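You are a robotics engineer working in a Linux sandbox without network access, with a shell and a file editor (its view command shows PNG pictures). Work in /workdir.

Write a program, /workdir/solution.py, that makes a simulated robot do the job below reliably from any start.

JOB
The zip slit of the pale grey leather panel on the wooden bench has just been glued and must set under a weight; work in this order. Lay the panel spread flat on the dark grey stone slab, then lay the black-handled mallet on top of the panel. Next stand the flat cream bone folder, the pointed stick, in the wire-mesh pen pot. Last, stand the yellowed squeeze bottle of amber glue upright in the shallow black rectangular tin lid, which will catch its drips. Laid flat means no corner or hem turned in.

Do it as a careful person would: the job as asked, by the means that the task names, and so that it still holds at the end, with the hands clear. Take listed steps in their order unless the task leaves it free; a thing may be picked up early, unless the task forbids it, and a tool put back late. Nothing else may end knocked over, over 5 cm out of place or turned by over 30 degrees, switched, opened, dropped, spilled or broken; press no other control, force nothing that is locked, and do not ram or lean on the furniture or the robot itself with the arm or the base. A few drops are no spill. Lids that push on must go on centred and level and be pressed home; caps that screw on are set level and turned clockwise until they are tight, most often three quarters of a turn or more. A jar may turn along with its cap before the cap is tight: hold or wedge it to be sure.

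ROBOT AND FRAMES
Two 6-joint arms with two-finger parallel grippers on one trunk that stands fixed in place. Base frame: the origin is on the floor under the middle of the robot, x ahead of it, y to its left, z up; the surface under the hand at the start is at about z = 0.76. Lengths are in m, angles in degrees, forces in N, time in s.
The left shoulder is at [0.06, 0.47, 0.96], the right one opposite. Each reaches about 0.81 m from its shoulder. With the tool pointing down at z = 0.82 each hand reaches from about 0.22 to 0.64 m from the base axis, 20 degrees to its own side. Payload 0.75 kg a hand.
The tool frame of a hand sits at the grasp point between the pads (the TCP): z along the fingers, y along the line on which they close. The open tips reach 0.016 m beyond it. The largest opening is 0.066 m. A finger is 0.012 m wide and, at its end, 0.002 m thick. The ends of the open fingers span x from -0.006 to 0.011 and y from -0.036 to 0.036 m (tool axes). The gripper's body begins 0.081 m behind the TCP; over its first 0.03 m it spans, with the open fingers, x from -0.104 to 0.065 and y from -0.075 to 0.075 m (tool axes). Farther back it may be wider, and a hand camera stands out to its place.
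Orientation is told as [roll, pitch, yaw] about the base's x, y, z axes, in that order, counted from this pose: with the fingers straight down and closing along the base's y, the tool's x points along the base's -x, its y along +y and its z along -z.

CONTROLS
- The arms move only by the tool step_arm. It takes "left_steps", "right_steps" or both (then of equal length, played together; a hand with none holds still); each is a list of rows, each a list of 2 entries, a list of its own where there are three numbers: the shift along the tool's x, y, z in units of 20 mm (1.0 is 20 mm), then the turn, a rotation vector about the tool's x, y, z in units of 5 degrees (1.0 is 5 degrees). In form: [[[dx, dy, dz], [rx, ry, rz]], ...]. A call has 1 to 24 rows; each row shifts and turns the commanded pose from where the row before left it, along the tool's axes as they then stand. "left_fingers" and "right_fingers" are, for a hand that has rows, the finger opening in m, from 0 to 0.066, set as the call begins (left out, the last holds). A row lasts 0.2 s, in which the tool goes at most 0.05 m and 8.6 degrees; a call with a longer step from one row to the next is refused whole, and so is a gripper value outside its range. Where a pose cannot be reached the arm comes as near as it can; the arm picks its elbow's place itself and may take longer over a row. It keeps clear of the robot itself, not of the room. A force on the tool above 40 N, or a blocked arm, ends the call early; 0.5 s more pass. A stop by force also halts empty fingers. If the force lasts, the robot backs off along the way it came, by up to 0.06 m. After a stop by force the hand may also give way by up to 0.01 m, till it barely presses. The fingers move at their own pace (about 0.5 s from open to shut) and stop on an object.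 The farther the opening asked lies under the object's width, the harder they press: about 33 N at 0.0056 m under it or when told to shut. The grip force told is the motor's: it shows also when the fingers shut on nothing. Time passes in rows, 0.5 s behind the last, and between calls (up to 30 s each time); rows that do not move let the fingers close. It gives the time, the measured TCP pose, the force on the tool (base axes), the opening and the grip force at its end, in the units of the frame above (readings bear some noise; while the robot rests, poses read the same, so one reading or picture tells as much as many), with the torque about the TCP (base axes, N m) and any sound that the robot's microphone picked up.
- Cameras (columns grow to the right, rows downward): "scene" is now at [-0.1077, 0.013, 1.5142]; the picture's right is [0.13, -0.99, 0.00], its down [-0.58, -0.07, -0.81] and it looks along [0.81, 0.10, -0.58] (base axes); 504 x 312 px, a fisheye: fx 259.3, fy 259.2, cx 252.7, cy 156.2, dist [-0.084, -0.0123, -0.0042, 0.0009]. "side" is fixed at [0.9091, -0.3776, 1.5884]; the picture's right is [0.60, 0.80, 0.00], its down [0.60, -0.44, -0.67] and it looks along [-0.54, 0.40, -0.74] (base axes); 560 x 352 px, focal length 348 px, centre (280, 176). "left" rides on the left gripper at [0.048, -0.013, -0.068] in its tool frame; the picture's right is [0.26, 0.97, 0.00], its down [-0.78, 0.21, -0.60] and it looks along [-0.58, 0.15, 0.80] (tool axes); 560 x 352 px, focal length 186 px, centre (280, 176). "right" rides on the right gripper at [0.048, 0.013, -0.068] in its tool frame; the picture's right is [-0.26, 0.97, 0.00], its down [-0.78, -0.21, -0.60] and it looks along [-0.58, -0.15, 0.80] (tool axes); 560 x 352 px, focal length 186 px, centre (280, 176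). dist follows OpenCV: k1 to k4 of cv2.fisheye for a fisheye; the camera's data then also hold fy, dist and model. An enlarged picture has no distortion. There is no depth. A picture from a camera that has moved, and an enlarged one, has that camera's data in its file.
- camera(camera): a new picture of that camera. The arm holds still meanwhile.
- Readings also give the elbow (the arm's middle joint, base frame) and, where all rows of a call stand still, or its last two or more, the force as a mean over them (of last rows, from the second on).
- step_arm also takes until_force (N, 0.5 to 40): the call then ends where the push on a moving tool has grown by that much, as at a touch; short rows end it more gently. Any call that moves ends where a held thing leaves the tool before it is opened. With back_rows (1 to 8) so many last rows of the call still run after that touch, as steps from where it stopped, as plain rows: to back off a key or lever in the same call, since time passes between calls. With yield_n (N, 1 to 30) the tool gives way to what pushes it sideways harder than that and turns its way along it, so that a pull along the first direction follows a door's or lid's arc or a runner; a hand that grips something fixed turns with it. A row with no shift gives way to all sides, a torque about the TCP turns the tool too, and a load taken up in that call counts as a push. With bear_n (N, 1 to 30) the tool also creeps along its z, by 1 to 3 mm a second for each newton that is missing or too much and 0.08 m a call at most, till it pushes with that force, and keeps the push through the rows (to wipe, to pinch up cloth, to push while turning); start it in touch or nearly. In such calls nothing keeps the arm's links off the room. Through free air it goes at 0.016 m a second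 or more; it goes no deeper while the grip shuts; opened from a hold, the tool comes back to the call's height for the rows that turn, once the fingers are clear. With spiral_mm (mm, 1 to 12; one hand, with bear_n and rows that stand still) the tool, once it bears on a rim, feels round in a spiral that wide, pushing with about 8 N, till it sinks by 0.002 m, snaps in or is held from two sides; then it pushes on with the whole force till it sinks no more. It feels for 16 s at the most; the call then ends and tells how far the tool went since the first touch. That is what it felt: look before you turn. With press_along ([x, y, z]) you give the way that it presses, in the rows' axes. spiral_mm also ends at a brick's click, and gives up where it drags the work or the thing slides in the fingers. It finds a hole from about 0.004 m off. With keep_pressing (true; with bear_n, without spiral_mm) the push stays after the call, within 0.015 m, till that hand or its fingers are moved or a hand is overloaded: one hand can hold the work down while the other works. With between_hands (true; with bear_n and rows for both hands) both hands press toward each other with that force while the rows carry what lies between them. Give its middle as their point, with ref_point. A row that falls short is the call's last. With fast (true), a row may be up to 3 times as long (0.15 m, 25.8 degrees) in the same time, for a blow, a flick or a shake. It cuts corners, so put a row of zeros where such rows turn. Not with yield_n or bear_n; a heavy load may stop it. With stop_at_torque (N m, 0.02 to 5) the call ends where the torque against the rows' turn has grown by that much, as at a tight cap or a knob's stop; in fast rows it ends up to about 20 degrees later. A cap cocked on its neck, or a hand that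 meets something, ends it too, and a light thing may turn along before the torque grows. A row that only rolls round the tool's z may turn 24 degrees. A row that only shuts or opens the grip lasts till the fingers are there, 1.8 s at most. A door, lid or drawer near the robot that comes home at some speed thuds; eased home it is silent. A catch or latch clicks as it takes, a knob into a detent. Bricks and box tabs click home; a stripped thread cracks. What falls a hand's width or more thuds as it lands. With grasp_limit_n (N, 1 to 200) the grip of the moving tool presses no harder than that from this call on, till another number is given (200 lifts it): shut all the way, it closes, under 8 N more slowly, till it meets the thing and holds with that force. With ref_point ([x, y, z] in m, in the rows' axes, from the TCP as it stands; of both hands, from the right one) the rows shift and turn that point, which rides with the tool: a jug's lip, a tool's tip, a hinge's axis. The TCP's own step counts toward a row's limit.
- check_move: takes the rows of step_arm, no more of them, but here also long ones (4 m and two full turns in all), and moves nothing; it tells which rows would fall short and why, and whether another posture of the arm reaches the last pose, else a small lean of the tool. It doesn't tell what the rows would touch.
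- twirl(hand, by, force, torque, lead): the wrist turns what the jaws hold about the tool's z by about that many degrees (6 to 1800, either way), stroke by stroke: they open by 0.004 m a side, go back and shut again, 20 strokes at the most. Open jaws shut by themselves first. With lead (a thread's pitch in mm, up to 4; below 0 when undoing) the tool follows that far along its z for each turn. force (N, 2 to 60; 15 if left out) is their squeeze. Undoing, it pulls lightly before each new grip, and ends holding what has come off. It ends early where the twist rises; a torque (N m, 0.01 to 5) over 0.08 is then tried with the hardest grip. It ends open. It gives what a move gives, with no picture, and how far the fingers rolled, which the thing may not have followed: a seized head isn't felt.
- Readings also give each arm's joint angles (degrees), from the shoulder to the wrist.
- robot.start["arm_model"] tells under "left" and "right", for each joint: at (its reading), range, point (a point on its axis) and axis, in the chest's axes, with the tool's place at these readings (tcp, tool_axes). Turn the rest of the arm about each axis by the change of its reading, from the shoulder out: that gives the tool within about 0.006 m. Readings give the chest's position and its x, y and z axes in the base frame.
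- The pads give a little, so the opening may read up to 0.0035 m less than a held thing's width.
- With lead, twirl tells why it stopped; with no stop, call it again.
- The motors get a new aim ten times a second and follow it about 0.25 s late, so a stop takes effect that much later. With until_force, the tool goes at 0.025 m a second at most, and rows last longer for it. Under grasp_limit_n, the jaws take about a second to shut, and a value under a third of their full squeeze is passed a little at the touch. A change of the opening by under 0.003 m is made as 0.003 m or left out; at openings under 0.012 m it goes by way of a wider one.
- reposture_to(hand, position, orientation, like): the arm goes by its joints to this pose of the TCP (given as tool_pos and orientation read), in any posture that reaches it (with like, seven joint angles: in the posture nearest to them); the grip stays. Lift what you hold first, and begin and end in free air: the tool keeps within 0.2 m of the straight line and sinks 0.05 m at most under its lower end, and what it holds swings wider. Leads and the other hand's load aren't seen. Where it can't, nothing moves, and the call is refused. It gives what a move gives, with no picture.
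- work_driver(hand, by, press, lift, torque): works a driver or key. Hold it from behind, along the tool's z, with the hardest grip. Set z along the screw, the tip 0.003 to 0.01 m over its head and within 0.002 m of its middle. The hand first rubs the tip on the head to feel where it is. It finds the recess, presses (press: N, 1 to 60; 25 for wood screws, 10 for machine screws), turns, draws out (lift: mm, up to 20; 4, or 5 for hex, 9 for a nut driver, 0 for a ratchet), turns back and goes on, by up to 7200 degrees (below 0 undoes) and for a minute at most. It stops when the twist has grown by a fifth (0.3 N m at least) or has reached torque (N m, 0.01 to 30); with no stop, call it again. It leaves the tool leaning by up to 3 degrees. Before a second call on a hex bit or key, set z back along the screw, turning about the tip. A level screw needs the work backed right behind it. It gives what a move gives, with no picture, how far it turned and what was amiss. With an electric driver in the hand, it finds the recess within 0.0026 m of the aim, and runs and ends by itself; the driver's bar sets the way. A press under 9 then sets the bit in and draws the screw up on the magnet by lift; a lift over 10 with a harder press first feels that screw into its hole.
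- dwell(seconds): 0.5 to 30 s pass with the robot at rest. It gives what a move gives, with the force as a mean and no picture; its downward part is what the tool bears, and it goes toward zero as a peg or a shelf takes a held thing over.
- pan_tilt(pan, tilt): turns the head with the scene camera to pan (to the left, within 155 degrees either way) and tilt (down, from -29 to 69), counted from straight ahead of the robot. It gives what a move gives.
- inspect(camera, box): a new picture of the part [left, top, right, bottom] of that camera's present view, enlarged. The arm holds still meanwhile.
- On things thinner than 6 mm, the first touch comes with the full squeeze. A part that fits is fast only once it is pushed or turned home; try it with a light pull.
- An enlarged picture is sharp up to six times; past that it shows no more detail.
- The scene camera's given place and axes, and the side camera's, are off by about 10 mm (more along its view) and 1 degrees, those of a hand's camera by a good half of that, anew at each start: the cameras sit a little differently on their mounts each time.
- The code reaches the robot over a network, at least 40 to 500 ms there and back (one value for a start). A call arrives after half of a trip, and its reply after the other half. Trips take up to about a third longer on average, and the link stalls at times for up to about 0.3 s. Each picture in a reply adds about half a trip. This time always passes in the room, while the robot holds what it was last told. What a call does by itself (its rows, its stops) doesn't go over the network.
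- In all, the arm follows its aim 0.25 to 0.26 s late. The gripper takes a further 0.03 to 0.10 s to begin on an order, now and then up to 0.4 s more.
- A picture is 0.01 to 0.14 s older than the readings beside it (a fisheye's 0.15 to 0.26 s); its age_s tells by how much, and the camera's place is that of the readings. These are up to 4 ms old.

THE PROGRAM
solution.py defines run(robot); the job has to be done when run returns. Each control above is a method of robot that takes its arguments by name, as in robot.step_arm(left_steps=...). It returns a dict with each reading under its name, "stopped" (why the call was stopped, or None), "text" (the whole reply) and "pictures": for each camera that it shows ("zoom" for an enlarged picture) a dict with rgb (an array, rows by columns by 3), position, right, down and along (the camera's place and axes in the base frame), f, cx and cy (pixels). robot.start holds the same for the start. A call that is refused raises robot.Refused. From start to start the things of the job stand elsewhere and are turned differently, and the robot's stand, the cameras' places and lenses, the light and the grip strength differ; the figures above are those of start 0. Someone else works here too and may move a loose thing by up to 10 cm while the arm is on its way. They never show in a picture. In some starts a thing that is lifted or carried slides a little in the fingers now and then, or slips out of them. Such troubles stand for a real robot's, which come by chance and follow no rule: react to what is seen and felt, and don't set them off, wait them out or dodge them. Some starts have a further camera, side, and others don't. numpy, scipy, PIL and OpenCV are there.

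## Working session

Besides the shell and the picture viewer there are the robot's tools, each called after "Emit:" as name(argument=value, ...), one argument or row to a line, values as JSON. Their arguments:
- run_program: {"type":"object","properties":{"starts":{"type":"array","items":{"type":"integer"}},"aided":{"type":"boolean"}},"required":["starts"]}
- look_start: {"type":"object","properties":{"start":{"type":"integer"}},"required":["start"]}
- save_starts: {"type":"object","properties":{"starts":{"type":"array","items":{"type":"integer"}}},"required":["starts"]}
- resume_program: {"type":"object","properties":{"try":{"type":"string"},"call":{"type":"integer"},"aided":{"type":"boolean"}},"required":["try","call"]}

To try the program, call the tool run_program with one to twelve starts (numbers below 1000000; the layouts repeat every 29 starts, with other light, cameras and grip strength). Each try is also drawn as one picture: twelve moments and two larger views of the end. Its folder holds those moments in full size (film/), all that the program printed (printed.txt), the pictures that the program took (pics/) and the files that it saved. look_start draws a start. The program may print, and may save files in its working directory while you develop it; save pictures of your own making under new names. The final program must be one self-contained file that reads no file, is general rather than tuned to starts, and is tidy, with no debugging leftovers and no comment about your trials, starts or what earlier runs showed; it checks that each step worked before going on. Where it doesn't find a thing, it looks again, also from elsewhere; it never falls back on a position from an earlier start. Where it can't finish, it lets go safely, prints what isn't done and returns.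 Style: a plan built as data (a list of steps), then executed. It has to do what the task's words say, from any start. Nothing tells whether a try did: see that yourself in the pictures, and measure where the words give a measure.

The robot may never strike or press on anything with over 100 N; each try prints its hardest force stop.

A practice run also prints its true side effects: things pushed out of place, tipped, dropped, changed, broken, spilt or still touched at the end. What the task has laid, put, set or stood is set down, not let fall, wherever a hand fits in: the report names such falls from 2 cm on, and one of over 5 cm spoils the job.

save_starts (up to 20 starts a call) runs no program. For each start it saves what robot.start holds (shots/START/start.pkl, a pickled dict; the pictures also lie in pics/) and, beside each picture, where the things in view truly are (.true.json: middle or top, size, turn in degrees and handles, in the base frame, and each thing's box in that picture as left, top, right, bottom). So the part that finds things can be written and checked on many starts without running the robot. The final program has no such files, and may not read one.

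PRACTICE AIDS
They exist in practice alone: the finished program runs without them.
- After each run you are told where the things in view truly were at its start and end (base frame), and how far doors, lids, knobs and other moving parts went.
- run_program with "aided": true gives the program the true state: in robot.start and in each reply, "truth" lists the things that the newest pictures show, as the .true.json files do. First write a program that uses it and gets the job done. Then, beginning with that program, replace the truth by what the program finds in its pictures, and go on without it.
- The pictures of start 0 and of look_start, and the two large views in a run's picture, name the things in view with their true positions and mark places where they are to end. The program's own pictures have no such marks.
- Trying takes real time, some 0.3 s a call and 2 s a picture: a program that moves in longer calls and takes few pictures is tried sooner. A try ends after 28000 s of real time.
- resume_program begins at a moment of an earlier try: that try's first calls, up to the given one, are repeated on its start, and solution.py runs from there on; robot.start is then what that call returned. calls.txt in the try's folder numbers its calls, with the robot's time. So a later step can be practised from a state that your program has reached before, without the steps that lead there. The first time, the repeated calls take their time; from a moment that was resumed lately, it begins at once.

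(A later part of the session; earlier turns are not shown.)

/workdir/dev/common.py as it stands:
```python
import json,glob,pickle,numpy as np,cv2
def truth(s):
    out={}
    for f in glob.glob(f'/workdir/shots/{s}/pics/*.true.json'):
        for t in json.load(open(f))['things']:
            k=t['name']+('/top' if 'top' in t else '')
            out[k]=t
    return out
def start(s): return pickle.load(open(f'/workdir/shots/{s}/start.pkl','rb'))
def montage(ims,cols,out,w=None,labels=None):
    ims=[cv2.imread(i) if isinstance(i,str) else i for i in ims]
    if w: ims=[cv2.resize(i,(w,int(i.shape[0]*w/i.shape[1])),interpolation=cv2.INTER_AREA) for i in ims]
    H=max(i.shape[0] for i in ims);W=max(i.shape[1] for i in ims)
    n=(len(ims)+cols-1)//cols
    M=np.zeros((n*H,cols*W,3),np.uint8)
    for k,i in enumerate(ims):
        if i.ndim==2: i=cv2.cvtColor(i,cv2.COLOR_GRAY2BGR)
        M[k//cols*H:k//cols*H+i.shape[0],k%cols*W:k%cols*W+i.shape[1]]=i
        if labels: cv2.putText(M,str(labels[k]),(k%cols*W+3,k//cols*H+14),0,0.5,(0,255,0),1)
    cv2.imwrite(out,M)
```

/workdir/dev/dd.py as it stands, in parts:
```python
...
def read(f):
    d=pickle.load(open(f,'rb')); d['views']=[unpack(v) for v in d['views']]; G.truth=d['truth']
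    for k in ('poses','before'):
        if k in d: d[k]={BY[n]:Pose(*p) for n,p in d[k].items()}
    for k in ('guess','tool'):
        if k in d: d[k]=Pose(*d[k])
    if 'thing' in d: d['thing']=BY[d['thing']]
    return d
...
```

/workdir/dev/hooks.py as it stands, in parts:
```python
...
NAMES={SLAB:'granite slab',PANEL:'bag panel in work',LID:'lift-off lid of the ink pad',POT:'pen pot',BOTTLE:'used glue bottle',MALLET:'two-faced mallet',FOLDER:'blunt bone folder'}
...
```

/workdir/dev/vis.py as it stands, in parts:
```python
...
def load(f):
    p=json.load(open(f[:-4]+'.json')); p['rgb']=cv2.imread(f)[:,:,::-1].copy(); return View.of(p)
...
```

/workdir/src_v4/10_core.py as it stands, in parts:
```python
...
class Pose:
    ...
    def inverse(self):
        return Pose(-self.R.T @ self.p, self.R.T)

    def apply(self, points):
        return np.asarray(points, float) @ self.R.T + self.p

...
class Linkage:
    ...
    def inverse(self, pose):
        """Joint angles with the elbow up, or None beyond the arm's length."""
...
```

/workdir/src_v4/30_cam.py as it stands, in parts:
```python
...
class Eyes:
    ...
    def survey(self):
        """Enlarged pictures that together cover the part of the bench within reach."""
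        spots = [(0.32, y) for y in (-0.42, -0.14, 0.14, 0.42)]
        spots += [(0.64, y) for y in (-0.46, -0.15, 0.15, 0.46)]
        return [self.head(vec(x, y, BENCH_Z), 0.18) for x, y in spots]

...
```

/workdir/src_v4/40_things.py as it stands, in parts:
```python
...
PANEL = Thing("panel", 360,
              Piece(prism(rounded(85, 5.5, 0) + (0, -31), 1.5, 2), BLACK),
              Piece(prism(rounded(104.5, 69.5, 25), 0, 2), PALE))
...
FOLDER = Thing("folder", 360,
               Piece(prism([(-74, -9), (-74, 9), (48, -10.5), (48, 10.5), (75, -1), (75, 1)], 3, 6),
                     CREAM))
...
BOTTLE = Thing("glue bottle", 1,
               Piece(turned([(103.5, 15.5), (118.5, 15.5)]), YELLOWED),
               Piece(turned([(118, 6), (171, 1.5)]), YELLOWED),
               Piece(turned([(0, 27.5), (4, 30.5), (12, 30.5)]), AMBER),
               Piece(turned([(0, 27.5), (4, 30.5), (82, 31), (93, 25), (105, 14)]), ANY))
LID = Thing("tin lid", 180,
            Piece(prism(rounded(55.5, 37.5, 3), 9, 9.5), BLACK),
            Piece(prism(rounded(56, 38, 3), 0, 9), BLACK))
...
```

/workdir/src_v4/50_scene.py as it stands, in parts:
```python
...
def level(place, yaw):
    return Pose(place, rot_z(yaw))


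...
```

Emit:
run_program(
  starts=[116,126,127,128,129,131,134,135,136,137,138,139],
  aided=true,
)

```text
start 116: the program ran to its end; ended at 276 s after 204 calls; force stops 0; side effects: none; picture: runs/040_start116/film.png
truly, at the start (base frame, m): bag panel in work middle [0.28, -0.117, 0.761], its own corners [[0.191, -0.034, 0.761], [0.222, -0.223, 0.762], [0.353, -0.202, 0.761], [0.322, -0.013, 0.761]], 100% lying open; granite slab top [0.301, 0.117, 0.789], turned -86.0 degrees; two-faced mallet middle [0.694, 0.076, 0.772], turned 67.0 degrees; blunt bone folder middle [0.251, 0.302, 0.763], turned -138.0 degrees; pen pot top [0.446, 0.379, 0.764], turned 83.0 degrees; used glue bottle middle [0.645, 0.251, 0.819], turned 134.0 degrees; ink pad lid top [0.535, -0.123, 0.764], turned -34.0 degrees; pen pot middle [0.446, 0.379, 0.809], turned 83.0 degrees; nozzle cap of the used glue bottle middle [0.645, 0.251, 0.898], turned 134.0 degrees; granite slab middle [0.301, 0.117, 0.775], turned -86.0 degrees; lift-off lid of the ink pad middle [0.535, -0.123, 0.765], turned -34.0 degrees; pad of work tickets middle [0.63, 0.385, 0.763], turned -84.0 degrees; pencil middle [0.58, 0.56, 0.764], turned -80.0 degrees; rubber stamp middle [0.67, 0.56, 0.799], turned -85.0 degrees
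truly, at the end (base frame, m): bag panel in work middle [0.301, 0.117, 0.791], its own corners [[0.227, 0.213, 0.791], [0.227, 0.021, 0.791], [0.36, 0.022, 0.791], [0.357, 0.214, 0.791]], 100% lying open; granite slab top [0.301, 0.117, 0.789], turned -86.0 degrees; two-faced mallet middle [0.275, 0.091, 0.803], turned -29.0 degrees; blunt bone folder middle [0.472, 0.397, 0.838], turned -144.0 degrees; used glue bottle middle [0.538, -0.13, 0.823], turned 79.0 degrees; ink pad lid top [0.535, -0.123, 0.764], turned -34.0 degrees; lid of the glue pot middle [0.36, -0.65, 0.818], turned -90.0 degrees; glue brush middle [0.335, -0.576, 0.765], turned -87.0 degrees; glue pot middle [0.36, -0.65, 0.791], turned -90.0 degrees; nozzle cap of the new glue bottle middle [0.5, -0.65, 0.898], turned -70.0 degrees; pen pot middle [0.449, 0.381, 0.809], turned 82.0 degrees; steel star stamp middle [0.33, -0.719, 0.767], turned -90.0 degrees; new glue bottle middle [0.5, -0.65, 0.819], turned -70.0 degrees; crepe rubber block middle [0.54, -0.57, 0.769], turned -70.0 degrees; pencil middle [0.58, 0.56, 0.764], turned -80.0 degrees
The job is done.

start 126: the program ran to its end; ended at 394 s after 351 calls; force stops 0; side effects: none; picture: runs/040_start126/film.png
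truly, at the start (base frame, m): bag panel in work middle [0.28, -0.217, 0.761], its own corners [[0.191, -0.134, 0.761], [0.222, -0.323, 0.762], [0.353, -0.302, 0.761], [0.322, -0.113, 0.761]], 100% lying open; granite slab top [0.334, 0.027, 0.789], turned -115.0 degrees; two-faced mallet middle [0.565, -0.253, 0.772], turned 3.0 degrees; blunt bone folder middle [0.319, 0.208, 0.763], turned -15.0 degrees; pen pot top [0.404, 0.318, 0.764], turned 171.0 degrees; used glue bottle middle [0.658, 0.085, 0.819], turned 169.0 degrees; ink pad lid top [0.402, -0.299, 0.764], turned 84.0 degrees; granite slab middle [0.334, 0.027, 0.775], turned -115.0 degrees; pen pot middle [0.404, 0.318, 0.809], turned 171.0 degrees; lift-off lid of the ink pad middle [0.402, -0.299, 0.765], turned 84.0 degrees; nozzle cap of the used glue bottle middle [0.658, 0.085, 0.898], turned 169.0 degrees; pad of work tickets middle [0.63, 0.285, 0.763], turned -84.0 degrees
truly, at the end (base frame, m): bag panel in work middle [0.34, 0.026, 0.791], its own corners [[0.312, 0.143, 0.795], [0.233, -0.031, 0.791], [0.354, -0.086, 0.791], [0.432, 0.09, 0.792]], 100% lying open; granite slab top [0.334, 0.027, 0.789], turned -115.0 degrees; two-faced mallet middle [0.303, -0.01, 0.803], turned -33.0 degrees; blunt bone folder middle [0.407, 0.291, 0.837], turned 83.0 degrees; pen pot top [0.404, 0.318, 0.764], turned 171.0 degrees; used glue bottle middle [0.402, -0.3, 0.823], turned 139.0 degrees; ink pad lid top [0.402, -0.299, 0.764], turned 84.0 degrees; nozzle cap of the used glue bottle middle [0.402, -0.3, 0.901], turned 139.0 degrees; pen pot middle [0.404, 0.318, 0.809], turned 171.0 degrees; glue brush middle [0.335, -0.676, 0.765], turned -87.0 degrees; lid of the glue pot middle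 [0.36, -0.75, 0.818], turned -90.0 degrees; lift-off lid of the ink pad middle [0.402, -0.299, 0.765], turned 84.0 degrees; glue pot middle [0.36, -0.75, 0.791], turned -90.0 degrees; new glue bottle middle [0.5, -0.75, 0.819], turned -70.0 degrees; steel star stamp middle [0.33, -0.819, 0.767], turned -90.0 degrees; pencil middle [0.58, 0.46, 0.764], turned -80.0 degrees
The job is done.

start 127: the program ran to its end; ended at 251 s after 248 calls; force stops 0; side effects: none; picture: runs/040_start127/film.png
truly, at the start (base frame, m): bag panel in work middle [0.33, -0.267, 0.761], its own corners [[0.241, -0.184, 0.761], [0.272, -0.373, 0.762], [0.403, -0.352, 0.761], [0.372, -0.163, 0.761]], 100% lying open; granite slab top [0.36, -0.015, 0.789], turned -83.0 degrees; two-faced mallet middle [0.686, -0.239, 0.772], turned 35.0 degrees; blunt bone folder middle [0.316, 0.165, 0.763], turned 8.0 degrees; pen pot top [0.5, 0.283, 0.764], turned 132.0 degrees; used glue bottle middle [0.579, 0.033, 0.819], turned -105.0 degrees; ink pad lid top [0.5, -0.32, 0.764], turned 5.0 degrees; granite slab middle [0.36, -0.015, 0.775], turned -83.0 degrees; nozzle cap of the used glue bottle middle [0.579, 0.033, 0.898], turned -105.0 degrees; pen pot middle [0.5, 0.283, 0.809], turned 132.0 degrees; lift-off lid of the ink pad middle [0.5, -0.32, 0.765], turned 5.0 degrees; pad of work tickets middle [0.68, 0.235, 0.763], turned -84.0 degrees
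truly, at the end (base frame, m): bag panel in work middle [0.375, -0.02, 0.791], its own corners [[0.295, 0.07, 0.797], [0.307, -0.121, 0.791], [0.439, -0.112, 0.791], [0.426, 0.08, 0.792]], 100% lying open; granite slab top [0.36, -0.015, 0.789], turned -83.0 degrees; two-faced mallet middle [0.356, -0.053, 0.803], turned -14.0 degrees; blunt bone folder middle [0.504, 0.257, 0.837], turned 93.0 degrees; pen pot top [0.5, 0.283, 0.764], turned 132.0 degrees; used glue bottle middle [0.5, -0.323, 0.823], turned 156.0 degrees; ink pad lid top [0.5, -0.32, 0.764], turned 5.0 degrees; nozzle cap of the used glue bottle middle [0.5, -0.323, 0.901], turned 156.0 degrees; glue brush middle [0.385, -0.726, 0.765], turned -87.0 degrees; lid of the glue pot middle [0.41, -0.8, 0.818], turned -90.0 degrees; lift-off lid of the ink pad middle [0.5, -0.32, 0.765], turned 5.0 degrees; pen pot middle [0.5, 0.283, 0.809], turned 132.0 degrees; glue pot middle [0.41, -0.8, 0.791], turned -90.0 degrees
The job is done.

start 128: the program ran to its end; ended at 337 s after 315 calls; force stops 0; side effects: none; picture: runs/040_start128/film.png
truly, at the start (base frame, m): bag panel in work middle [0.33, -0.317, 0.761], its own corners [[0.241, -0.234, 0.761], [0.272, -0.423, 0.762], [0.403, -0.402, 0.761], [0.372, -0.213, 0.761]], 100% lying open; granite slab top [0.359, -0.082, 0.789], turned 90.0 degrees; two-faced mallet middle [0.686, -0.127, 0.772], turned 90.0 degrees; blunt bone folder middle [0.354, 0.112, 0.763], turned 70.0 degrees; pen pot top [0.496, 0.22, 0.764], turned 100.0 degrees; used glue bottle middle [0.645, 0.071, 0.819], turned -45.0 degrees; ink pad lid top [0.468, -0.312, 0.764], turned 85.0 degrees; lift-off lid of the ink pad middle [0.468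, -0.312, 0.765], turned 85.0 degrees; granite slab middle [0.359, -0.082, 0.775], turned 90.0 degrees; pen pot middle [0.496, 0.22, 0.809], turned 100.0 degrees; nozzle cap of the used glue bottle middle [0.645, 0.071, 0.898], turned -45.0 degrees
truly, at the end (base frame, m): bag panel in work middle [0.369, -0.08, 0.791], its own corners [[0.299, 0.017, 0.791], [0.293, -0.174, 0.791], [0.425, -0.177, 0.791], [0.428, 0.014, 0.791]], 100% lying open; granite slab top [0.359, -0.082, 0.789], turned 90.0 degrees; two-faced mallet middle [0.405, -0.054, 0.803], turned 119.0 degrees; blunt bone folder middle [0.489, 0.195, 0.837], turned 74.0 degrees; pen pot top [0.496, 0.22, 0.764], turned 100.0 degrees; used glue bottle middle [0.468, -0.31, 0.823], turned -91.0 degrees; ink pad lid top [0.468, -0.312, 0.764], turned 85.0 degrees; nozzle cap of the used glue bottle middle [0.468, -0.31, 0.901], turned -91.0 degrees; lift-off lid of the ink pad middle [0.468, -0.312, 0.765], turned 85.0 degrees; glue brush middle [0.385, -0.776, 0.765], turned -87.0 degrees; lid of the glue pot middle [0.41, -0.85, 0.818], turned -90.0 degrees
truly, parts that move: drying fan vanes turns from 0 (shut) to 180 (open) degrees: 0 at the start, 0 to 0 on the way, 0 at the end
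The job is done.

start 129: the program ran to its end; ended at 419 s after 443 calls; force stops 0; side effects: none; picture: runs/040_start129/film.png
truly, at the start (base frame, m): bag panel in work middle [0.33, -0.267, 0.761], its own corners [[0.241, -0.184, 0.761], [0.272, -0.373, 0.762], [0.403, -0.352, 0.761], [0.372, -0.163, 0.761]], 100% lying open; granite slab top [0.42, 0.022, 0.789], turned 88.0 degrees; two-faced mallet middle [0.631, -0.142, 0.772], turned 172.0 degrees; blunt bone folder middle [0.34, 0.301, 0.763], turned -115.0 degrees; pen pot top [0.52, 0.219, 0.764], turned -41.0 degrees; used glue bottle middle [0.662, 0.107, 0.819], turned -78.0 degrees; ink pad lid top [0.555, -0.366, 0.764], turned 136.0 degrees; granite slab middle [0.42, 0.022, 0.775], turned 88.0 degrees; pen pot middle [0.52, 0.219, 0.809], turned -41.0 degrees; lift-off lid of the ink pad middle [0.555, -0.366, 0.765], turned 136.0 degrees; nozzle cap of the used glue bottle middle [0.662, 0.107, 0.898], turned -78.0 degrees
truly, at the end (base frame, m): bag panel in work middle [0.428, 0.02, 0.791], its own corners [[0.357, 0.117, 0.791], [0.352, -0.075, 0.791], [0.485, -0.077, 0.791], [0.485, 0.115, 0.791]], 100% lying open; granite slab top [0.42, 0.022, 0.789], turned 88.0 degrees; two-faced mallet middle [0.409, 0.047, 0.803], turned -161.0 degrees; blunt bone folder middle [0.524, 0.192, 0.837], turned 96.0 degrees; pen pot top [0.52, 0.219, 0.764], turned -41.0 degrees; used glue bottle middle [0.553, -0.363, 0.823], turned -160.0 degrees; ink pad lid top [0.555, -0.366, 0.764], turned 136.0 degrees; nozzle cap of the used glue bottle middle [0.553, -0.363, 0.901], turned -160.0 degrees; glue brush middle [0.385, -0.726, 0.765], turned -87.0 degrees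; lid of the glue pot middle [0.41, -0.8, 0.818], turned -90.0 degrees; glue pot middle [0.41, -0.8, 0.791], turned -90.0 degrees; lift-off lid of the ink pad middle [0.555, -0.366, 0.765], turned 136.0 degrees
truly, parts that move: drying fan vanes turns from 0 (shut) to 180 (open) degrees: 0 at the start, 0 to 0 on the way, 0 at the end
While trying to stand the folder in the pen pot: the folder is no longer where it was.
While trying to stand the folder in the pen pot: stopped in row 5 (left hand): the held thing left the tool.
While trying to stand the folder in the pen pot: stopped in row 4 (left hand): the held thing left the tool.
The job is done.

start 131: the program ran to its end; ended at 326 s after 269 calls; force stops 0; side effects: none; picture: runs/040_start131/film.png
truly, at the start (base frame, m): bag panel in work middle [0.28, -0.317, 0.761], its own corners [[0.191, -0.234, 0.761], [0.222, -0.423, 0.762], [0.353, -0.402, 0.761], [0.322, -0.213, 0.761]], 100% lying open; granite slab top [0.351, -0.024, 0.789], turned -110.0 degrees; two-faced mallet middle [0.62, -0.372, 0.772], turned 46.0 degrees; blunt bone folder middle [0.265, 0.244, 0.763], turned 145.0 degrees; pen pot top [0.416, 0.177, 0.764], turned -175.0 degrees; used glue bottle middle [0.558, 0.008, 0.819], turned 152.0 degrees; ink pad lid top [0.421, -0.369, 0.764], turned 102.0 degrees; pen pot middle [0.416, 0.177, 0.809], turned -175.0 degrees; nozzle cap of the used glue bottle middle [0.558, 0.008, 0.898], turned 152.0 degrees; granite slab middle [0.351, -0.024, 0.775], turned -110.0 degrees; lift-off lid of the ink pad middle [0.421, -0.369, 0.765], turned 102.0 degrees; pad of work tickets middle [0.63, 0.185, 0.763], turned -84.0 degrees
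truly, at the end (base frame, m): bag panel in work middle [0.361, -0.026, 0.791], its own corners [[0.322, 0.088, 0.793], [0.26, -0.093, 0.791], [0.386, -0.135, 0.791], [0.446, 0.047, 0.791]], 100% lying open; granite slab top [0.351, -0.024, 0.789], turned -110.0 degrees; two-faced mallet middle [0.313, -0.057, 0.803], turned -48.0 degrees; blunt bone folder middle [0.439, 0.192, 0.838], turned -144.0 degrees; used glue bottle middle [0.422, -0.369, 0.823], turned 62.0 degrees; ink pad lid top [0.421, -0.369, 0.764], turned 102.0 degrees; nozzle cap of the used glue bottle middle [0.422, -0.369, 0.901], turned 62.0 degrees; lift-off lid of the ink pad middle [0.421, -0.369, 0.765], turned 102.0 degrees; glue brush middle [0.335, -0.776, 0.765], turned -87.0 degrees; lid of the glue pot middle [0.36, -0.85, 0.818], turned -90.0 degrees; pen pot middle [0.417, 0.177, 0.809], turned -175.0 degrees; glue pot middle [0.36, -0.85, 0.791], turned -90.0 degrees
truly, parts that move: drying fan vanes turns from 0 (shut) to 180 (open) degrees: 0 at the start, 0 to 0 on the way, 0 at the end
The job is done.

start 134: the program ran to its end; ended at 283 s after 268 calls; force stops 0; side effects: none; picture: runs/040_start134/film.png
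truly, at the start (base frame, m): bag panel in work middle [0.33, -0.267, 0.761], its own corners [[0.241, -0.184, 0.761], [0.272, -0.373, 0.762], [0.403, -0.352, 0.761], [0.372, -0.163, 0.761]], 100% lying open; granite slab top [0.361, 0.001, 0.789], turned 13.0 degrees; two-faced mallet middle [0.675, -0.25, 0.772], turned 82.0 degrees; blunt bone folder middle [0.336, 0.291, 0.763], turned 174.0 degrees; pen pot top [0.559, 0.216, 0.764], turned 54.0 degrees; used glue bottle middle [0.581, 0.069, 0.819], turned 66.0 degrees; ink pad lid top [0.465, -0.28, 0.764], turned -90.0 degrees; nozzle cap of the used glue bottle middle [0.581, 0.069, 0.898], turned 66.0 degrees; pen pot middle [0.559, 0.216, 0.809], turned 54.0 degrees; granite slab middle [0.361, 0.001, 0.775], turned 13.0 degrees; lift-off lid of the ink pad middle [0.465, -0.28, 0.765], turned -90.0 degrees; pad of work tickets middle [0.68, 0.235, 0.763], turned -84.0 degrees; pencil middle [0.63, 0.41, 0.764], turned -80.0 degrees
truly, at the end (base frame, m): bag panel in work middle [0.375, 0.007, 0.791], its own corners [[0.283, 0.085, 0.791], [0.324, -0.103, 0.791], [0.453, -0.072, 0.791], [0.408, 0.114, 0.791]], 100% lying open; granite slab top [0.361, 0.001, 0.789], turned 13.0 degrees; two-faced mallet middle [0.349, 0.033, 0.803], turned -147.0 degrees; blunt bone folder middle [0.587, 0.224, 0.838], turned -176.0 degrees; pen pot top [0.561, 0.217, 0.764], turned 56.0 degrees; used glue bottle middle [0.468, -0.283, 0.823], turned -25.0 degrees; ink pad lid top [0.465, -0.28, 0.764], turned -90.0 degrees; nozzle cap of the used glue bottle middle [0.468, -0.283, 0.901], turned -25.0 degrees; glue brush middle [0.385, -0.726, 0.765], turned -87.0 degrees; lid of the glue pot middle [0.41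, -0.8, 0.818], turned -90.0 degrees; lift-off lid of the ink pad middle [0.465, -0.28, 0.765], turned -90.0 degrees; glue pot middle [0.41, -0.8, 0.791], turned -90.0 degrees
The job is done.

start 135: the program ran to its end; ended at 252 s after 243 calls; force stops 0; side effects: none; picture: runs/040_start135/film.png
truly, at the start (base frame, m): bag panel in work middle [0.33, -0.317, 0.761], its own corners [[0.241, -0.234, 0.761], [0.272, -0.423, 0.762], [0.403, -0.402, 0.761], [0.372, -0.213, 0.761]], 100% lying open; granite slab top [0.324, -0.1, 0.789], turned 3.0 degrees; two-faced mallet middle [0.75, -0.316, 0.772], turned 70.0 degrees; blunt bone folder middle [0.425, 0.185, 0.763], turned 176.0 degrees; pen pot top [0.441, 0.085, 0.764], turned 113.0 degrees; used glue bottle middle [0.606, -0.036, 0.819], turned -171.0 degrees; ink pad lid top [0.448, -0.32, 0.764], turned 87.0 degrees; pen pot middle [0.441, 0.085, 0.809], turned 113.0 degrees; granite slab middle [0.324, -0.1, 0.775], turned 3.0 degrees; lift-off lid of the ink pad middle [0.448, -0.32, 0.765], turned 87.0 degrees; nozzle cap of the used glue bottle middle [0.606, -0.036, 0.898], turned -171.0 degrees; pad of work tickets middle [0.68, 0.185, 0.763], turned -84.0 degrees
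truly, at the end (base frame, m): bag panel in work middle [0.33, -0.095, 0.791], its own corners [[0.254, -0.002, 0.791], [0.259, -0.193, 0.791], [0.391, -0.189, 0.791], [0.383, 0.003, 0.791]], 100% lying open; granite slab top [0.324, -0.1, 0.789], turned 3.0 degrees; two-faced mallet middle [0.306, -0.068, 0.803], turned -157.0 degrees; blunt bone folder middle [0.466, 0.1, 0.838], turned -147.0 degrees; pen pot top [0.442, 0.085, 0.764], turned 113.0 degrees; used glue bottle middle [0.449, -0.324, 0.823], turned 109.0 degrees; ink pad lid top [0.448, -0.32, 0.764], turned 87.0 degrees; nozzle cap of the used glue bottle middle [0.449, -0.324, 0.901], turned 109.0 degrees; lift-off lid of the ink pad middle [0.448, -0.32, 0.765], turned 87.0 degrees; glue brush middle [0.385, -0.776, 0.765], turned -87.0 degrees; lid of the glue pot middle [0.41, -0.85, 0.818], turned -90.0 degrees
truly, parts that move: drying fan vanes turns from 0 (shut) to 180 (open) degrees: 0 at the start, 0 to 0 on the way, 0 at the end
The job is done.

start 136: the program ran to its end; ended at 236 s after 238 calls; force stops 0; side effects: none; picture: runs/040_start136/film.png
truly, at the start (base frame, m): bag panel in work middle [0.33, -0.317, 0.761], its own corners [[0.241, -0.234, 0.761], [0.272, -0.423, 0.762], [0.403, -0.402, 0.761], [0.372, -0.213, 0.761]], 100% lying open; granite slab top [0.339, -0.082, 0.789], turned -171.0 degrees; two-faced mallet middle [0.588, -0.421, 0.772], turned -4.0 degrees; blunt bone folder middle [0.377, 0.2, 0.763], turned -92.0 degrees; pen pot top [0.465, 0.116, 0.764], turned -102.0 degrees; used glue bottle middle [0.578, 0.022, 0.819], turned 142.0 degrees; ink pad lid top [0.465, -0.33, 0.764], turned -90.0 degrees; granite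 slab middle [0.339, -0.082, 0.775], turned -171.0 degrees; pen pot middle [0.465, 0.116, 0.809], turned -102.0 degrees; nozzle cap of the used glue bottle middle [0.578, 0.022, 0.898], turned 142.0 degrees; lift-off lid of the ink pad middle [0.465, -0.33, 0.765], turned -90.0 degrees
truly, at the end (base frame, m): bag panel in work middle [0.346, -0.081, 0.791], its own corners [[0.259, 0.002, 0.798], [0.286, -0.187, 0.791], [0.417, -0.167, 0.791], [0.388, 0.023, 0.791]], 100% lying open; granite slab top [0.339, -0.082, 0.789], turned -171.0 degrees; two-faced mallet middle [0.327, -0.113, 0.803], turned -11.0 degrees; blunt bone folder middle [0.492, 0.108, 0.838], turned 159.0 degrees; used glue bottle middle [0.481, -0.323, 0.823], turned 39.0 degrees; ink pad lid top [0.476, -0.329, 0.764], turned -91.0 degrees; nozzle cap of the used glue bottle middle [0.481, -0.323, 0.901], turned 39.0 degrees; lift-off lid of the ink pad middle [0.476, -0.329, 0.765], turned -91.0 degrees; glue brush middle [0.385, -0.776, 0.765], turned -87.0 degrees
truly, parts that move: drying fan vanes turns from 0 (shut) to 180 (open) degrees: 0 at the start, 0 to 0 on the way, 0 at the end
The job is done.

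start 137: the program ran to its end; ended at 292 s after 279 calls; force stops 0; side effects: none; picture: runs/040_start137/film.png
truly, at the start (base frame, m): bag panel in work middle [0.28, -0.317, 0.761], its own corners [[0.191, -0.234, 0.761], [0.222, -0.423, 0.762], [0.353, -0.402, 0.761], [0.322, -0.213, 0.761]], 100% lying open; granite slab top [0.337, -0.088, 0.789], turned 86.0 degrees; two-faced mallet middle [0.763, -0.171, 0.772], turned 93.0 degrees; blunt bone folder middle [0.261, 0.107, 0.763], turned -31.0 degrees; pen pot top [0.43, 0.16, 0.764], turned 154.0 degrees; used glue bottle middle [0.511, 0.044, 0.819], turned -106.0 degrees; ink pad lid top [0.403, -0.43, 0.764], turned -96.0 degrees; nozzle cap of the used glue bottle middle [0.511, 0.044, 0.898], turned -106.0 degrees; granite slab middle [0.337, -0.088, 0.775], turned 86.0 degrees; lift-off lid of the ink pad middle [0.403, -0.43, 0.765], turned -96.0 degrees; pen pot middle [0.43, 0.16, 0.809], turned 154.0 degrees
truly, at the end (base frame, m): bag panel in work middle [0.335, -0.086, 0.791], its own corners [[0.264, 0.011, 0.791], [0.259, -0.18, 0.791], [0.391, -0.183, 0.791], [0.394, 0.009, 0.791]], 100% lying open; granite slab top [0.337, -0.088, 0.789], turned 86.0 degrees; two-faced mallet middle [0.363, -0.123, 0.803], turned 50.0 degrees; blunt bone folder middle [0.432, 0.134, 0.837], turned 77.0 degrees; used glue bottle middle [0.405, -0.429, 0.823], turned 165.0 degrees; ink pad lid top [0.403, -0.43, 0.764], turned -96.0 degrees; nozzle cap of the used glue bottle middle [0.405, -0.429, 0.901], turned 165.0 degrees; lift-off lid of the ink pad middle [0.403, -0.43, 0.765], turned -96.0 degrees; glue brush middle [0.335, -0.776, 0.765], turned -87.0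 degrees; lid of the glue pot middle [0.36, -0.85, 0.818], turned -90.0 degrees
truly, parts that move: drying fan vanes turns from 0 (shut) to 180 (open) degrees: 0 at the start, 0 to 0 on the way, 0 at the end
While trying to bring the panel onto the slab: the panel is not in the right hand.
The job is done.

start 138: the program ran to its end; ended at 331 s after 285 calls; force stops 0; side effects: none; picture: runs/040_start138/film.png
truly, at the start (base frame, m): bag panel in work middle [0.33, -0.267, 0.761], its own corners [[0.241, -0.184, 0.761], [0.272, -0.373, 0.762], [0.403, -0.352, 0.761], [0.372, -0.163, 0.761]], 100% lying open; granite slab top [0.372, -0.023, 0.789], turned -159.0 degrees; two-faced mallet middle [0.63, -0.11, 0.772], turned 144.0 degrees; blunt bone folder middle [0.315, 0.235, 0.763], turned 116.0 degrees; pen pot top [0.42, 0.235, 0.764], turned 101.0 degrees; used glue bottle middle [0.522, 0.227, 0.819], turned 170.0 degrees; ink pad lid top [0.535, -0.373, 0.764], turned -108.0 degrees; nozzle cap of the used glue bottle middle [0.522, 0.227, 0.898], turned 170.0 degrees; pen pot middle [0.42, 0.235, 0.809], turned 101.0 degrees; granite slab middle [0.372, -0.023, 0.775], turned -159.0 degrees
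truly, at the end (base frame, m): bag panel in work middle [0.378, -0.025, 0.791], its own corners [[0.273, 0.034, 0.791], [0.348, -0.142, 0.791], [0.47, -0.089, 0.791], [0.391, 0.086, 0.791]], 100% lying open; granite slab top [0.372, -0.023, 0.789], turned -160.0 degrees; two-faced mallet middle [0.348, -0.006, 0.803], turned -134.0 degrees; blunt bone folder middle [0.427, 0.262, 0.838], turned -90.0 degrees; pen pot top [0.42, 0.235, 0.764], turned 101.0 degrees; used glue bottle middle [0.535, -0.372, 0.823], turned 158.0 degrees; ink pad lid top [0.535, -0.373, 0.764], turned -108.0 degrees; nozzle cap of the used glue bottle middle [0.535, -0.372, 0.901], turned 158.0 degrees; glue brush middle [0.385, -0.726, 0.765], turned -87.0 degrees; lid of the glue pot middle [0.41, -0.8, 0.818], turned -90.0 degrees; pen pot middle [0.42, 0.235, 0.809], turned 101.0 degrees; lift-off lid of the ink pad middle [0.535, -0.373, 0.765], turned -108.0 degrees; glue pot middle [0.41, -0.8, 0.791], turned -90.0 degrees
The job is done.

start 139: the program ran to its end; ended at 347 s after 364 calls; force stops 0; side effects: none; picture: runs/040_start139/film.png
truly, at the start (base frame, m): bag panel in work middle [0.33, -0.217, 0.761], its own corners [[0.241, -0.134, 0.761], [0.272, -0.323, 0.762], [0.403, -0.302, 0.761], [0.372, -0.113, 0.761]], 100% lying open; granite slab top [0.355, 0.033, 0.789], turned -89.0 degrees; two-faced mallet middle [0.6, -0.112, 0.772], turned 0.0 degrees; blunt bone folder middle [0.375, 0.185, 0.763], turned 170.0 degrees; pen pot top [0.409, 0.299, 0.764], turned -45.0 degrees; used glue bottle middle [0.651, 0.075, 0.819], turned -46.0 degrees; ink pad lid top [0.456, -0.294, 0.764], turned -84.0 degrees; granite slab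 middle [0.355, 0.033, 0.775], turned -89.0 degrees; pen pot middle [0.409, 0.299, 0.809], turned -45.0 degrees; lift-off lid of the ink pad middle [0.456, -0.294, 0.765], turned -84.0 degrees; nozzle cap of the used glue bottle middle [0.651, 0.075, 0.898], turned -46.0 degrees
truly, at the end (base frame, m): bag panel in work middle [0.36, 0.025, 0.791], its own corners [[0.29, 0.123, 0.798], [0.283, -0.069, 0.791], [0.416, -0.072, 0.791], [0.42, 0.119, 0.792]], 100% lying open; granite slab top [0.355, 0.033, 0.789], turned -89.0 degrees; two-faced mallet middle [0.343, -0.02, 0.803], turned 170.0 degrees; blunt bone folder middle [0.417, 0.325, 0.838], turned -109.0 degrees; pen pot top [0.409, 0.299, 0.764], turned -45.0 degrees; used glue bottle middle [0.458, -0.295, 0.823], turned -73.0 degrees; ink pad lid top [0.456, -0.294, 0.764], turned -84.0 degrees; nozzle cap of the used glue bottle middle [0.458, -0.295, 0.901], turned -73.0 degrees; glue brush middle [0.385, -0.676, 0.765], turned -87.0 degrees; pen pot middle [0.409, 0.299, 0.809], turned -45.0 degrees; lid of the glue pot middle [0.41, -0.75, 0.818], turned -90.0 degrees; glue pot middle [0.41, -0.75, 0.791], turned -90.0 degrees; lift-off lid of the ink pad middle [0.456, -0.294, 0.765], turned -84.0 degrees; steel star stamp middle [0.38, -0.819, 0.767], turned -90.0 degrees
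While trying to lay the mallet on the panel: stopped in row 7 (right hand): the held thing left the tool.
The job is done.
```

```bash
cd /workdir && cp runs/040*/*.npy dev/cal/; show(){ echo "== $1"; awk "/STEP $2/{f=1} f&&/STEP ->/{exit} f" runs/$1/log.txt | grep -v "fit#" | grep -A2 "fingers\|HELD\|!" | cut -c1-150; }; show 040_start139 "lay the"; show 040_start129 "stand the folder"; grep "tin lid" runs/040_start136/log.txt | cut -c1-120;  grep STEP runs/040_start136/log.txt; grep -n "left the tool" runs/040_start139/calls.txt runs/039_start122/calls.txt | cut -c1-300; head -3 runs/040_start139/calls.txt | cut -c1-200
```

```text
== 040_start139
160   fingers r [594.3 -58.2 784.5] F[-20. -17.   7.] w30.4 -> r [594.2 -58.3 783.4] F[-16. -15.   5.] w19.2
161    mv 2 r [595.6 -57.7 781.7] F[-18. -19.   6.] w19.2 off [ 0.3 -0.7 -0.2] 0.3 e57
162   fingers r [595.6 -57.7 781.7] F[-18. -19.   6.] w19.2 -> r [595.8 -57.8 781.2] F[-11. -10.   5.] w13.6
164    mv 4 r [592.7 -60.2 797.7] F[ -2.  -3. -12.] w13.6 off [ -2.6  -3.2 -14.1] 1.6 e57
165    mv 2 r [596.  -57.1 811.5] F[ -2.  -2. -13.] w13.6 off [ 0.7 -0.1 -0.4] 0.4 e57
165   HELD mallet before: err [-1.3 -4.6 -1.6] -2.1 tilt 0/2 after: err [-1.3 -4.6 -1.6] -2.1 tilt 0/2 w13.6
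165 survey d18 missing [] cpu 1
169    ! stopped in row 7 (right hand): the held thing left the tool; the commanded pose is now the measured one
169    mv 17 r [582.1 -51.  843. ] F[-2. -2. -0.] w0.0 off [234.8 -83.3  -0.8] 10.3 e60
177    mv 19 r [ 246.8 -499.2 1049.9] F[ 9. -0.  3.] w0.0 off [-3.2  0.8 -0.1] 2.0 e122
--
196   fingers r [660.  -62.2 785.2] F[-24. -16.   6.] w30.1 -> r [660.5 -62.4 784. ] F[-9. -5.  5.] w19.2
197    mv 2 r [660.7 -63.8 781.7] F[-20. -16.   6.] w18.9 off [ 0.4 -1.4 -0.3] 0.3 e46
199   fingers r [660.7 -63.8 781.7] F[-20. -16.   6.] w18.9 -> r [660.4 -64.  780.9] F[-22. -16.   6.] w13.3
203    mv 4 r [605.6 -74.6 795. ] F[ 16.  15. -17.] w13.6 off [-13.3  -0.6 -17.3] 2.4 e69
204    mv 3 r [619.5 -72.9 814.2] F[ -1.  -2. -12.] w13.6 off [0.6 1.2 1.8] 0.2 e67
204   HELD mallet before: err [-3.  -5.6 -2. ] -1.0 tilt 1/178 after: err [-3.  -5.6 -2. ] -1.0 tilt 1/178 w13.6
204 survey d25 missing [] cpu 1
213    mv 18 r [353.6  24.5 844.5] F[  8.  17. -13.] w13.6 off [ 7.1 -4.3  0.6] 2.4 e96
213   HELD mallet before: err [-2.9 -3.4 -2.2] -1.2 tilt 2/177 after: err [-2.9 -3.4 -2.2] -1.2 tilt 2/177 w13.6
215    mv 3 r [346.5  30.  837.4] F[ -6. -16.   2.] w13.6 off [-0.   1.3  7.4] 0.8 e95
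217    mv 5 r [345.9  30.6 821.5] F[ -5. -12.   4.] w13.6 off [-0.6  1.8  1.5] 0.2 e95
--
220   fingers r [345.1  31.6 813.8] F[-4. -8.  4.] w13.6 -> r [345.8  32.  814.2] F[ -3. -10.   3.] w19.6
221    mv 1 r [345.3  24.9 813.4] F[ 6. 14. -9.] w19.6 off [ 0.3 -3.  -2.1] 0.6 e96
223   fingers r [345.3  24.9 813.4] F[ 6. 14. -9.] w19.6 -> r [345.8  24.7 817.5] F[ 4. 10. -7.] w30.4
224    mv 4 r [315.    9.7 843. ] F[ 5. 14. -9.] w30.4 off [ 0.8 -0.1 -4.2] 0.2 e103
228    mv 19 r [ 246.5 -502.3 1050. ] F[ -7.   3. -10.] w30.4 off [-3.5 -2.3  0. ] 2.3 e121
== 040_start129
240   fingers l [335.7 413.8 776.7] F[4. 2. 6.] w33.9 -> l [335.9 412.7 776.3] F[3. 3. 6.] w17.4
241    mv 4 l [333.6 413.8 803.8] F[ -3.  -0. -11.] w17.4 off [-2.2  0.  -2.8] 0.8 e127
242    mv 1 l [335.6 413.5 807. ] F[12.  1. -8.] w17.4 off [-0.1 -0.3  0.4] 0.2 e127
242   HELD folder before: err [ 1.2 -1.7 -0.1] 0.6 tilt 0/0 after: err [ 0.9 -0.9  2.2] 0.4 tilt 2/0 w17.4
242 survey d36 missing [] cpu 1
247    ! stopped in row 5 (left hand): the held thing left the tool; the commanded pose is now the measured one
247    mv 46 l [352.3 396.5 863.6] F[1. 1. 2.] w0.0 off [-175.4  199.9 -161.8] 160.9 e123
250    mv 15 l [ 247.5  499.3 1050.9] F[11.  1.  4.] w0.0 off [-2.5 -0.7  0.9] 0.2 e121
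--
265   fingers l [367.5 412.8 776.8] F[-1.  2.  5.] w33.9 -> l [367.8 412.3 776.5] F[2. 1. 6.] w17.7
267    mv 4 l [367.4 412.9 806.4] F[  9.  -0. -10.] w17.7 off [-0.7 -0.5 -0.2] 0.5 e114
268    mv 1 l [368.2 413.9 806.8] F[10.  0. -7.] w17.7 off [0.2 0.5 0.2] 0.1 e114
268   HELD folder before: err [ 0.  -1.8  0.6] 0.0 tilt 0/180 after: err [ 0.6 -0.6  2.2] -0.1 tilt 1/180 w17.7
268 survey d43 missing [] cpu 1
271    ! stopped in row 4 (left hand): the held thing left the tool; the commanded pose is now the measured one
271    mv 43 l [370.5 404.6 853.2] F[ 0.  0. -0.] w0.0 off [-157.2  207.9 -171.7] 149.9 e113
275    mv 14 l [ 247.6  499.  1050.5] F[11. -1.  5.] w0.0 off [-2.4 -1.   0.5] 0.3 e121
--
290   fingers l [371.8 419.6 776.5] F[5. 3. 5.] w33.9 -> l [371.4 419.1 776.1] F[5. 3. 7.] w17.7
292    mv 4 l [370.4 418.7 805.3] F[-3. -0. -9.] w17.7 off [-1.8 -1.  -1.3] 0.4 e114
292    mv 1 l [371.8 419.5 807.3] F[-4.  0. -9.] w17.7 off [-0.3 -0.2  0.7] 0.3 e114
292   HELD folder before: err [ 0.3 -0.8  0.1] -0.1 tilt 0/179 after: err [0.7 0.2 1.2] -0.2 tilt 1/179 w17.7
292 survey d50 missing [] cpu 1
305    mv 46 l [ 528.4  197.5 1021.3] F[-19.   6.  -5.] w17.7 off [ 0.6  0.8 -4. ] 1.2 e75
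305   HELD folder before: err [1.8 0.9 0.3] -1.4 tilt 79/99 after: err [ 2.2 -0.5 -1.3] -2.3 tilt 81/99 w17.7
309    mv 13 l [529.3 199.1 922.3] F[ 4. -0.  5.] w17.7 off [ 1.7  2.9 -0.6] 0.5 e85
310    mv 3 l [526.8 195.  914.4] F[ 4. -1.  6.] w17.7 off [-0.8 -1.2  1.4] 0.2 e86
--
314   fingers l [526.8 194.3 903.7] F[ 4. -0.  5.] w17.4 -> l [526.5 194.5 903.1] F[0. 0. 4.] w33.6
315    mv 4 l [523.9 229.4 943.1] F[18. -6. -2.] w33.6 off [ 0.4 -1.5  0.4] 0.3 e87
319    mv 16 l [ 248.1  503.3 1053.9] F[ 2. -1. -9.] w33.6 off [-1.9  3.3  3.9] 1.6 e120
196 STEP stand the glue bottle in the tin lid
214   fit#69 tin lid 1 held 0.79 [ 471. -332.  760.] 90 err [ 5.5 -1.6 -0.2] 0.3 tilt 0/0
223   fit#73 tin lid 2 held 0.83 [ 470. -332.  760.] 90 err [ 5.5 -1.6 -0.2] 0.3 tilt 0/0
236   fit#78 tin lid 1  0.80 [ 480. -330.  760.] 89 err [ 3.9 -0.9 -0.2] -0.5 tilt 0/0
40 STEP bring the panel onto the slab
108 STEP -> True
108 STEP spread the panel flat on the slab
108 STEP -> True
108 STEP lay the mallet on the panel
153 STEP -> True
153 STEP stand the folder in the pen pot
196 STEP -> True
196 STEP stand the glue bottle in the tin lid
236 STEP -> True
1 1.3 s pan_tilt
2 2.4 s dwell
3 2.5 s camera
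```

```bash
cd /workdir && awk "/STEP stand the glue/{f=1} f" runs/040_start136/log.txt | cut -c1-170 | tail -24; cat > dev/bstat.py <<'EOF'
exec(open('/workdir/dev/dd.py').read())
for r in sorted(sum([glob.glob('/workdir/runs/'+a) for a in sys.argv[1:]],[])):
    fs=sorted(glob.glob(r+'/d*survey.pkl'))
    if len(fs)<2: continue
    a,b=[pickle.load(open(f,'rb'))['truth'] for f in (fs[0],fs[-1])]
    L=b[NAMES[LID]]; P=level(L['centre'],L['yaw'])
    print(r[14:],'lid moved',1000*(np.array(L['centre'])-a[NAMES[LID]]['centre'])[:2],'bottle in lid',1000*P.inverse().apply(b[NAMES[BOTTLE]]['centre'])[:2],b[NAMES[BOTTLE]]['tilt'],'folder',b[NAMES[FOLDER]]['tilt'],'top',b[NAMES[PANEL]]['top_z'])
EOF
python dev/bstat.py '039*' '040*'
```

```text
210    mv 2 r [576.   18.  876.4] F[-14. -12.   6.] w56.5 off [0.4 0.9 0.6] 0.2 e71
212   fingers r [576.   18.  876.4] F[-14. -12.   6.] w56.5 -> r [576.3  18.2 876.5] F[-8. -6.  6.] w30.0
214    mv 4 r [574.4  15.3 892.7] F[ 15.  15. -13.] w30.0 off [ -1.2  -1.8 -13.1] 1.0 e72
214    mv 2 r [575.9  16.7 907.1] F[ 1.  1. -9.] w30.0 off [ 0.3 -0.5  1.3] 0.3 e72
214   fit#66 glue bottle 2 held 0.97 [582.  21. 791.] 9 err [4.5 0.  0. ] 0.1 tilt 0/1
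214   HELD glue bottle before: err [5.2 0.2 0.3] 0.1 tilt 0/1 after: err [4.5 0.  0. ] 0.1 tilt 0/1 w30.0
214   fit#69 tin lid 1 held 0.79 [ 471. -332.  760.] 90 err [ 5.5 -1.6 -0.2] 0.3 tilt 0/0
214   fit#72 folder 1 held 0.00 [461. 108. 823.] 8 err [-28.2   0.7 -13. ] 28.5 tilt 55/79
214 survey d31 missing [] cpu 1
223    mv 22 r [ 465.3 -325.   912.2] F[  6.   6. -10.] w30.0 off [-1.9 -0.6  2.1] 0.7 e93
223   fit#73 tin lid 2 held 0.83 [ 470. -332.  760.] 90 err [ 5.5 -1.6 -0.2] 0.3 tilt 0/0
223   fit#74 glue bottle 2 held 0.99 [ 470. -334.  797.] -90 err [ 5.8 -1.8  0.9] 0.2 tilt 1/1
223   HELD glue bottle before: err [ 4.8 -0.5  0. ] 0.2 tilt 1/1 after: err [ 5.8 -1.8  0.9] 0.2 tilt 1/1 w30.0
224    mv 3 r [ 466.9 -323.7  898.6] F[-2.  0.  4.] w30.0 off [0.6 0.8 3.2] 0.5 e93
226    mv 4 r [ 466.7 -324.8  885.9] F[0. 3. 3.] w30.0 off [ 0.5 -0.4  0.5] 0.3 e93
227    mv 5 r [ 466.5 -325.2  880. ] F[-8. -9.  8.] w30.0 off [ 0.3 -0.8  2.7] 0.2 e93
230   fingers r [ 466.5 -325.2  880. ] F[-8. -9.  8.] w30.0 -> r [ 466.8 -325.2  880.1] F[ 0. -1.  0.] w56.1
231    mv 4 r [ 449.3 -279.7  894.6] F[-10. -14.   5.] w56.1 off [ 2.6  1.8 -1.2] 0.6 e87
236    mv 17 r [ 241.4 -497.3 1047.6] F[-8.  3. -9.] w56.1 off [-8.6  2.7 -2.4] 0.5 e123
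236   fit#77 glue bottle 1  0.99 [ 487. -324.  764.] -89 err [ 5.9 -0.8  0. ] -0.5 tilt 0/0
236   fit#78 tin lid 1  0.80 [ 480. -330.  760.] 89 err [ 3.9 -0.9 -0.2] -0.5 tilt 0/0
236 survey d34 missing [] cpu 1
236 STEP -> True
236 wall 544.5318908691406 cpu 36.472867593
039_start113 lid moved [0. 0.] bottle in lid [ 3.3 -1.5] 0 folder 79 top 0.797
039_start114 lid moved [0. 0.] bottle in lid [-0.7  2.9] 0 folder 79 top 0.797
039_start115 lid moved [0. 0.] bottle in lid [ 5. -5.] 0 folder 79 top 0.798
039_start116 lid moved [0. 0.] bottle in lid [2.2 0.3] 0 folder 79 top 0.797
039_start117 lid moved [0. 0.] bottle in lid [ 1.  -0.3] 0 folder 81 top 0.799
039_start118 lid moved [0. 0.] bottle in lid [ 3. -1.] 0 folder 80 top 0.797
039_start119 lid moved [0. 0.] bottle in lid [-2. -3.] 0 folder 78 top 0.796
039_start120 lid moved [0. 0.] bottle in lid [-5. -1.] 0 folder 80 top 0.797
039_start121 lid moved [0. 0.] bottle in lid [-2.  -2.4] 0 folder 76 top 0.799
039_start122 lid moved [0. 0.] bottle in lid [-1.1 -0.9] 0 folder 79 top 0.798
039_start124 lid moved [0. 0.] bottle in lid [-2.  1.] 0 folder 79 top 0.796
039_start72 lid moved [0. 0.] bottle in lid [-4.   0.1] 0 folder 77 top 0.798
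040_start116 lid moved [0. 0.] bottle in lid [ 6.4 -4.1] 0 folder 81 top 0.796
040_start126 lid moved [0. 0.] bottle in lid [-1.  -0.1] 0 folder 76 top 0.799
040_start127 lid moved [0. 0.] bottle in lid [-0.3 -3. ] 0 folder 77 top 0.798
040_start128 lid moved [0. 0.] bottle in lid [2.  0.2] 0 folder 77 top 0.798
040_start129 lid moved [0. 0.] bottle in lid [ 3.5 -0.8] 0 folder 102 top 0.8
040_start131 lid moved [0. 0.] bottle in lid [-0.2 -1. ] 0 folder 79 top 0.798
040_start134 lid moved [0. 0.] bottle in lid [3. 3.] 0 folder 79 top 0.798
040_start135 lid moved [0. 0.] bottle in lid [-3.9 -1.2] 0 folder 82 top 0.797
040_start136 lid moved [11.  1.] bottle in lid [-6.1  4.9] 0 folder 79 top 0.798
040_start137 lid moved [0. 0.] bottle in lid [-1.2  1.9] 0 folder 79 top 0.798
040_start138 lid moved [0. 0.] bottle in lid [-1.  -0.3] 0 folder 80 top 0.798
040_start139 lid moved [0. 0.] bottle in lid [1.2 1.9] 0 folder 80 top 0.8
```

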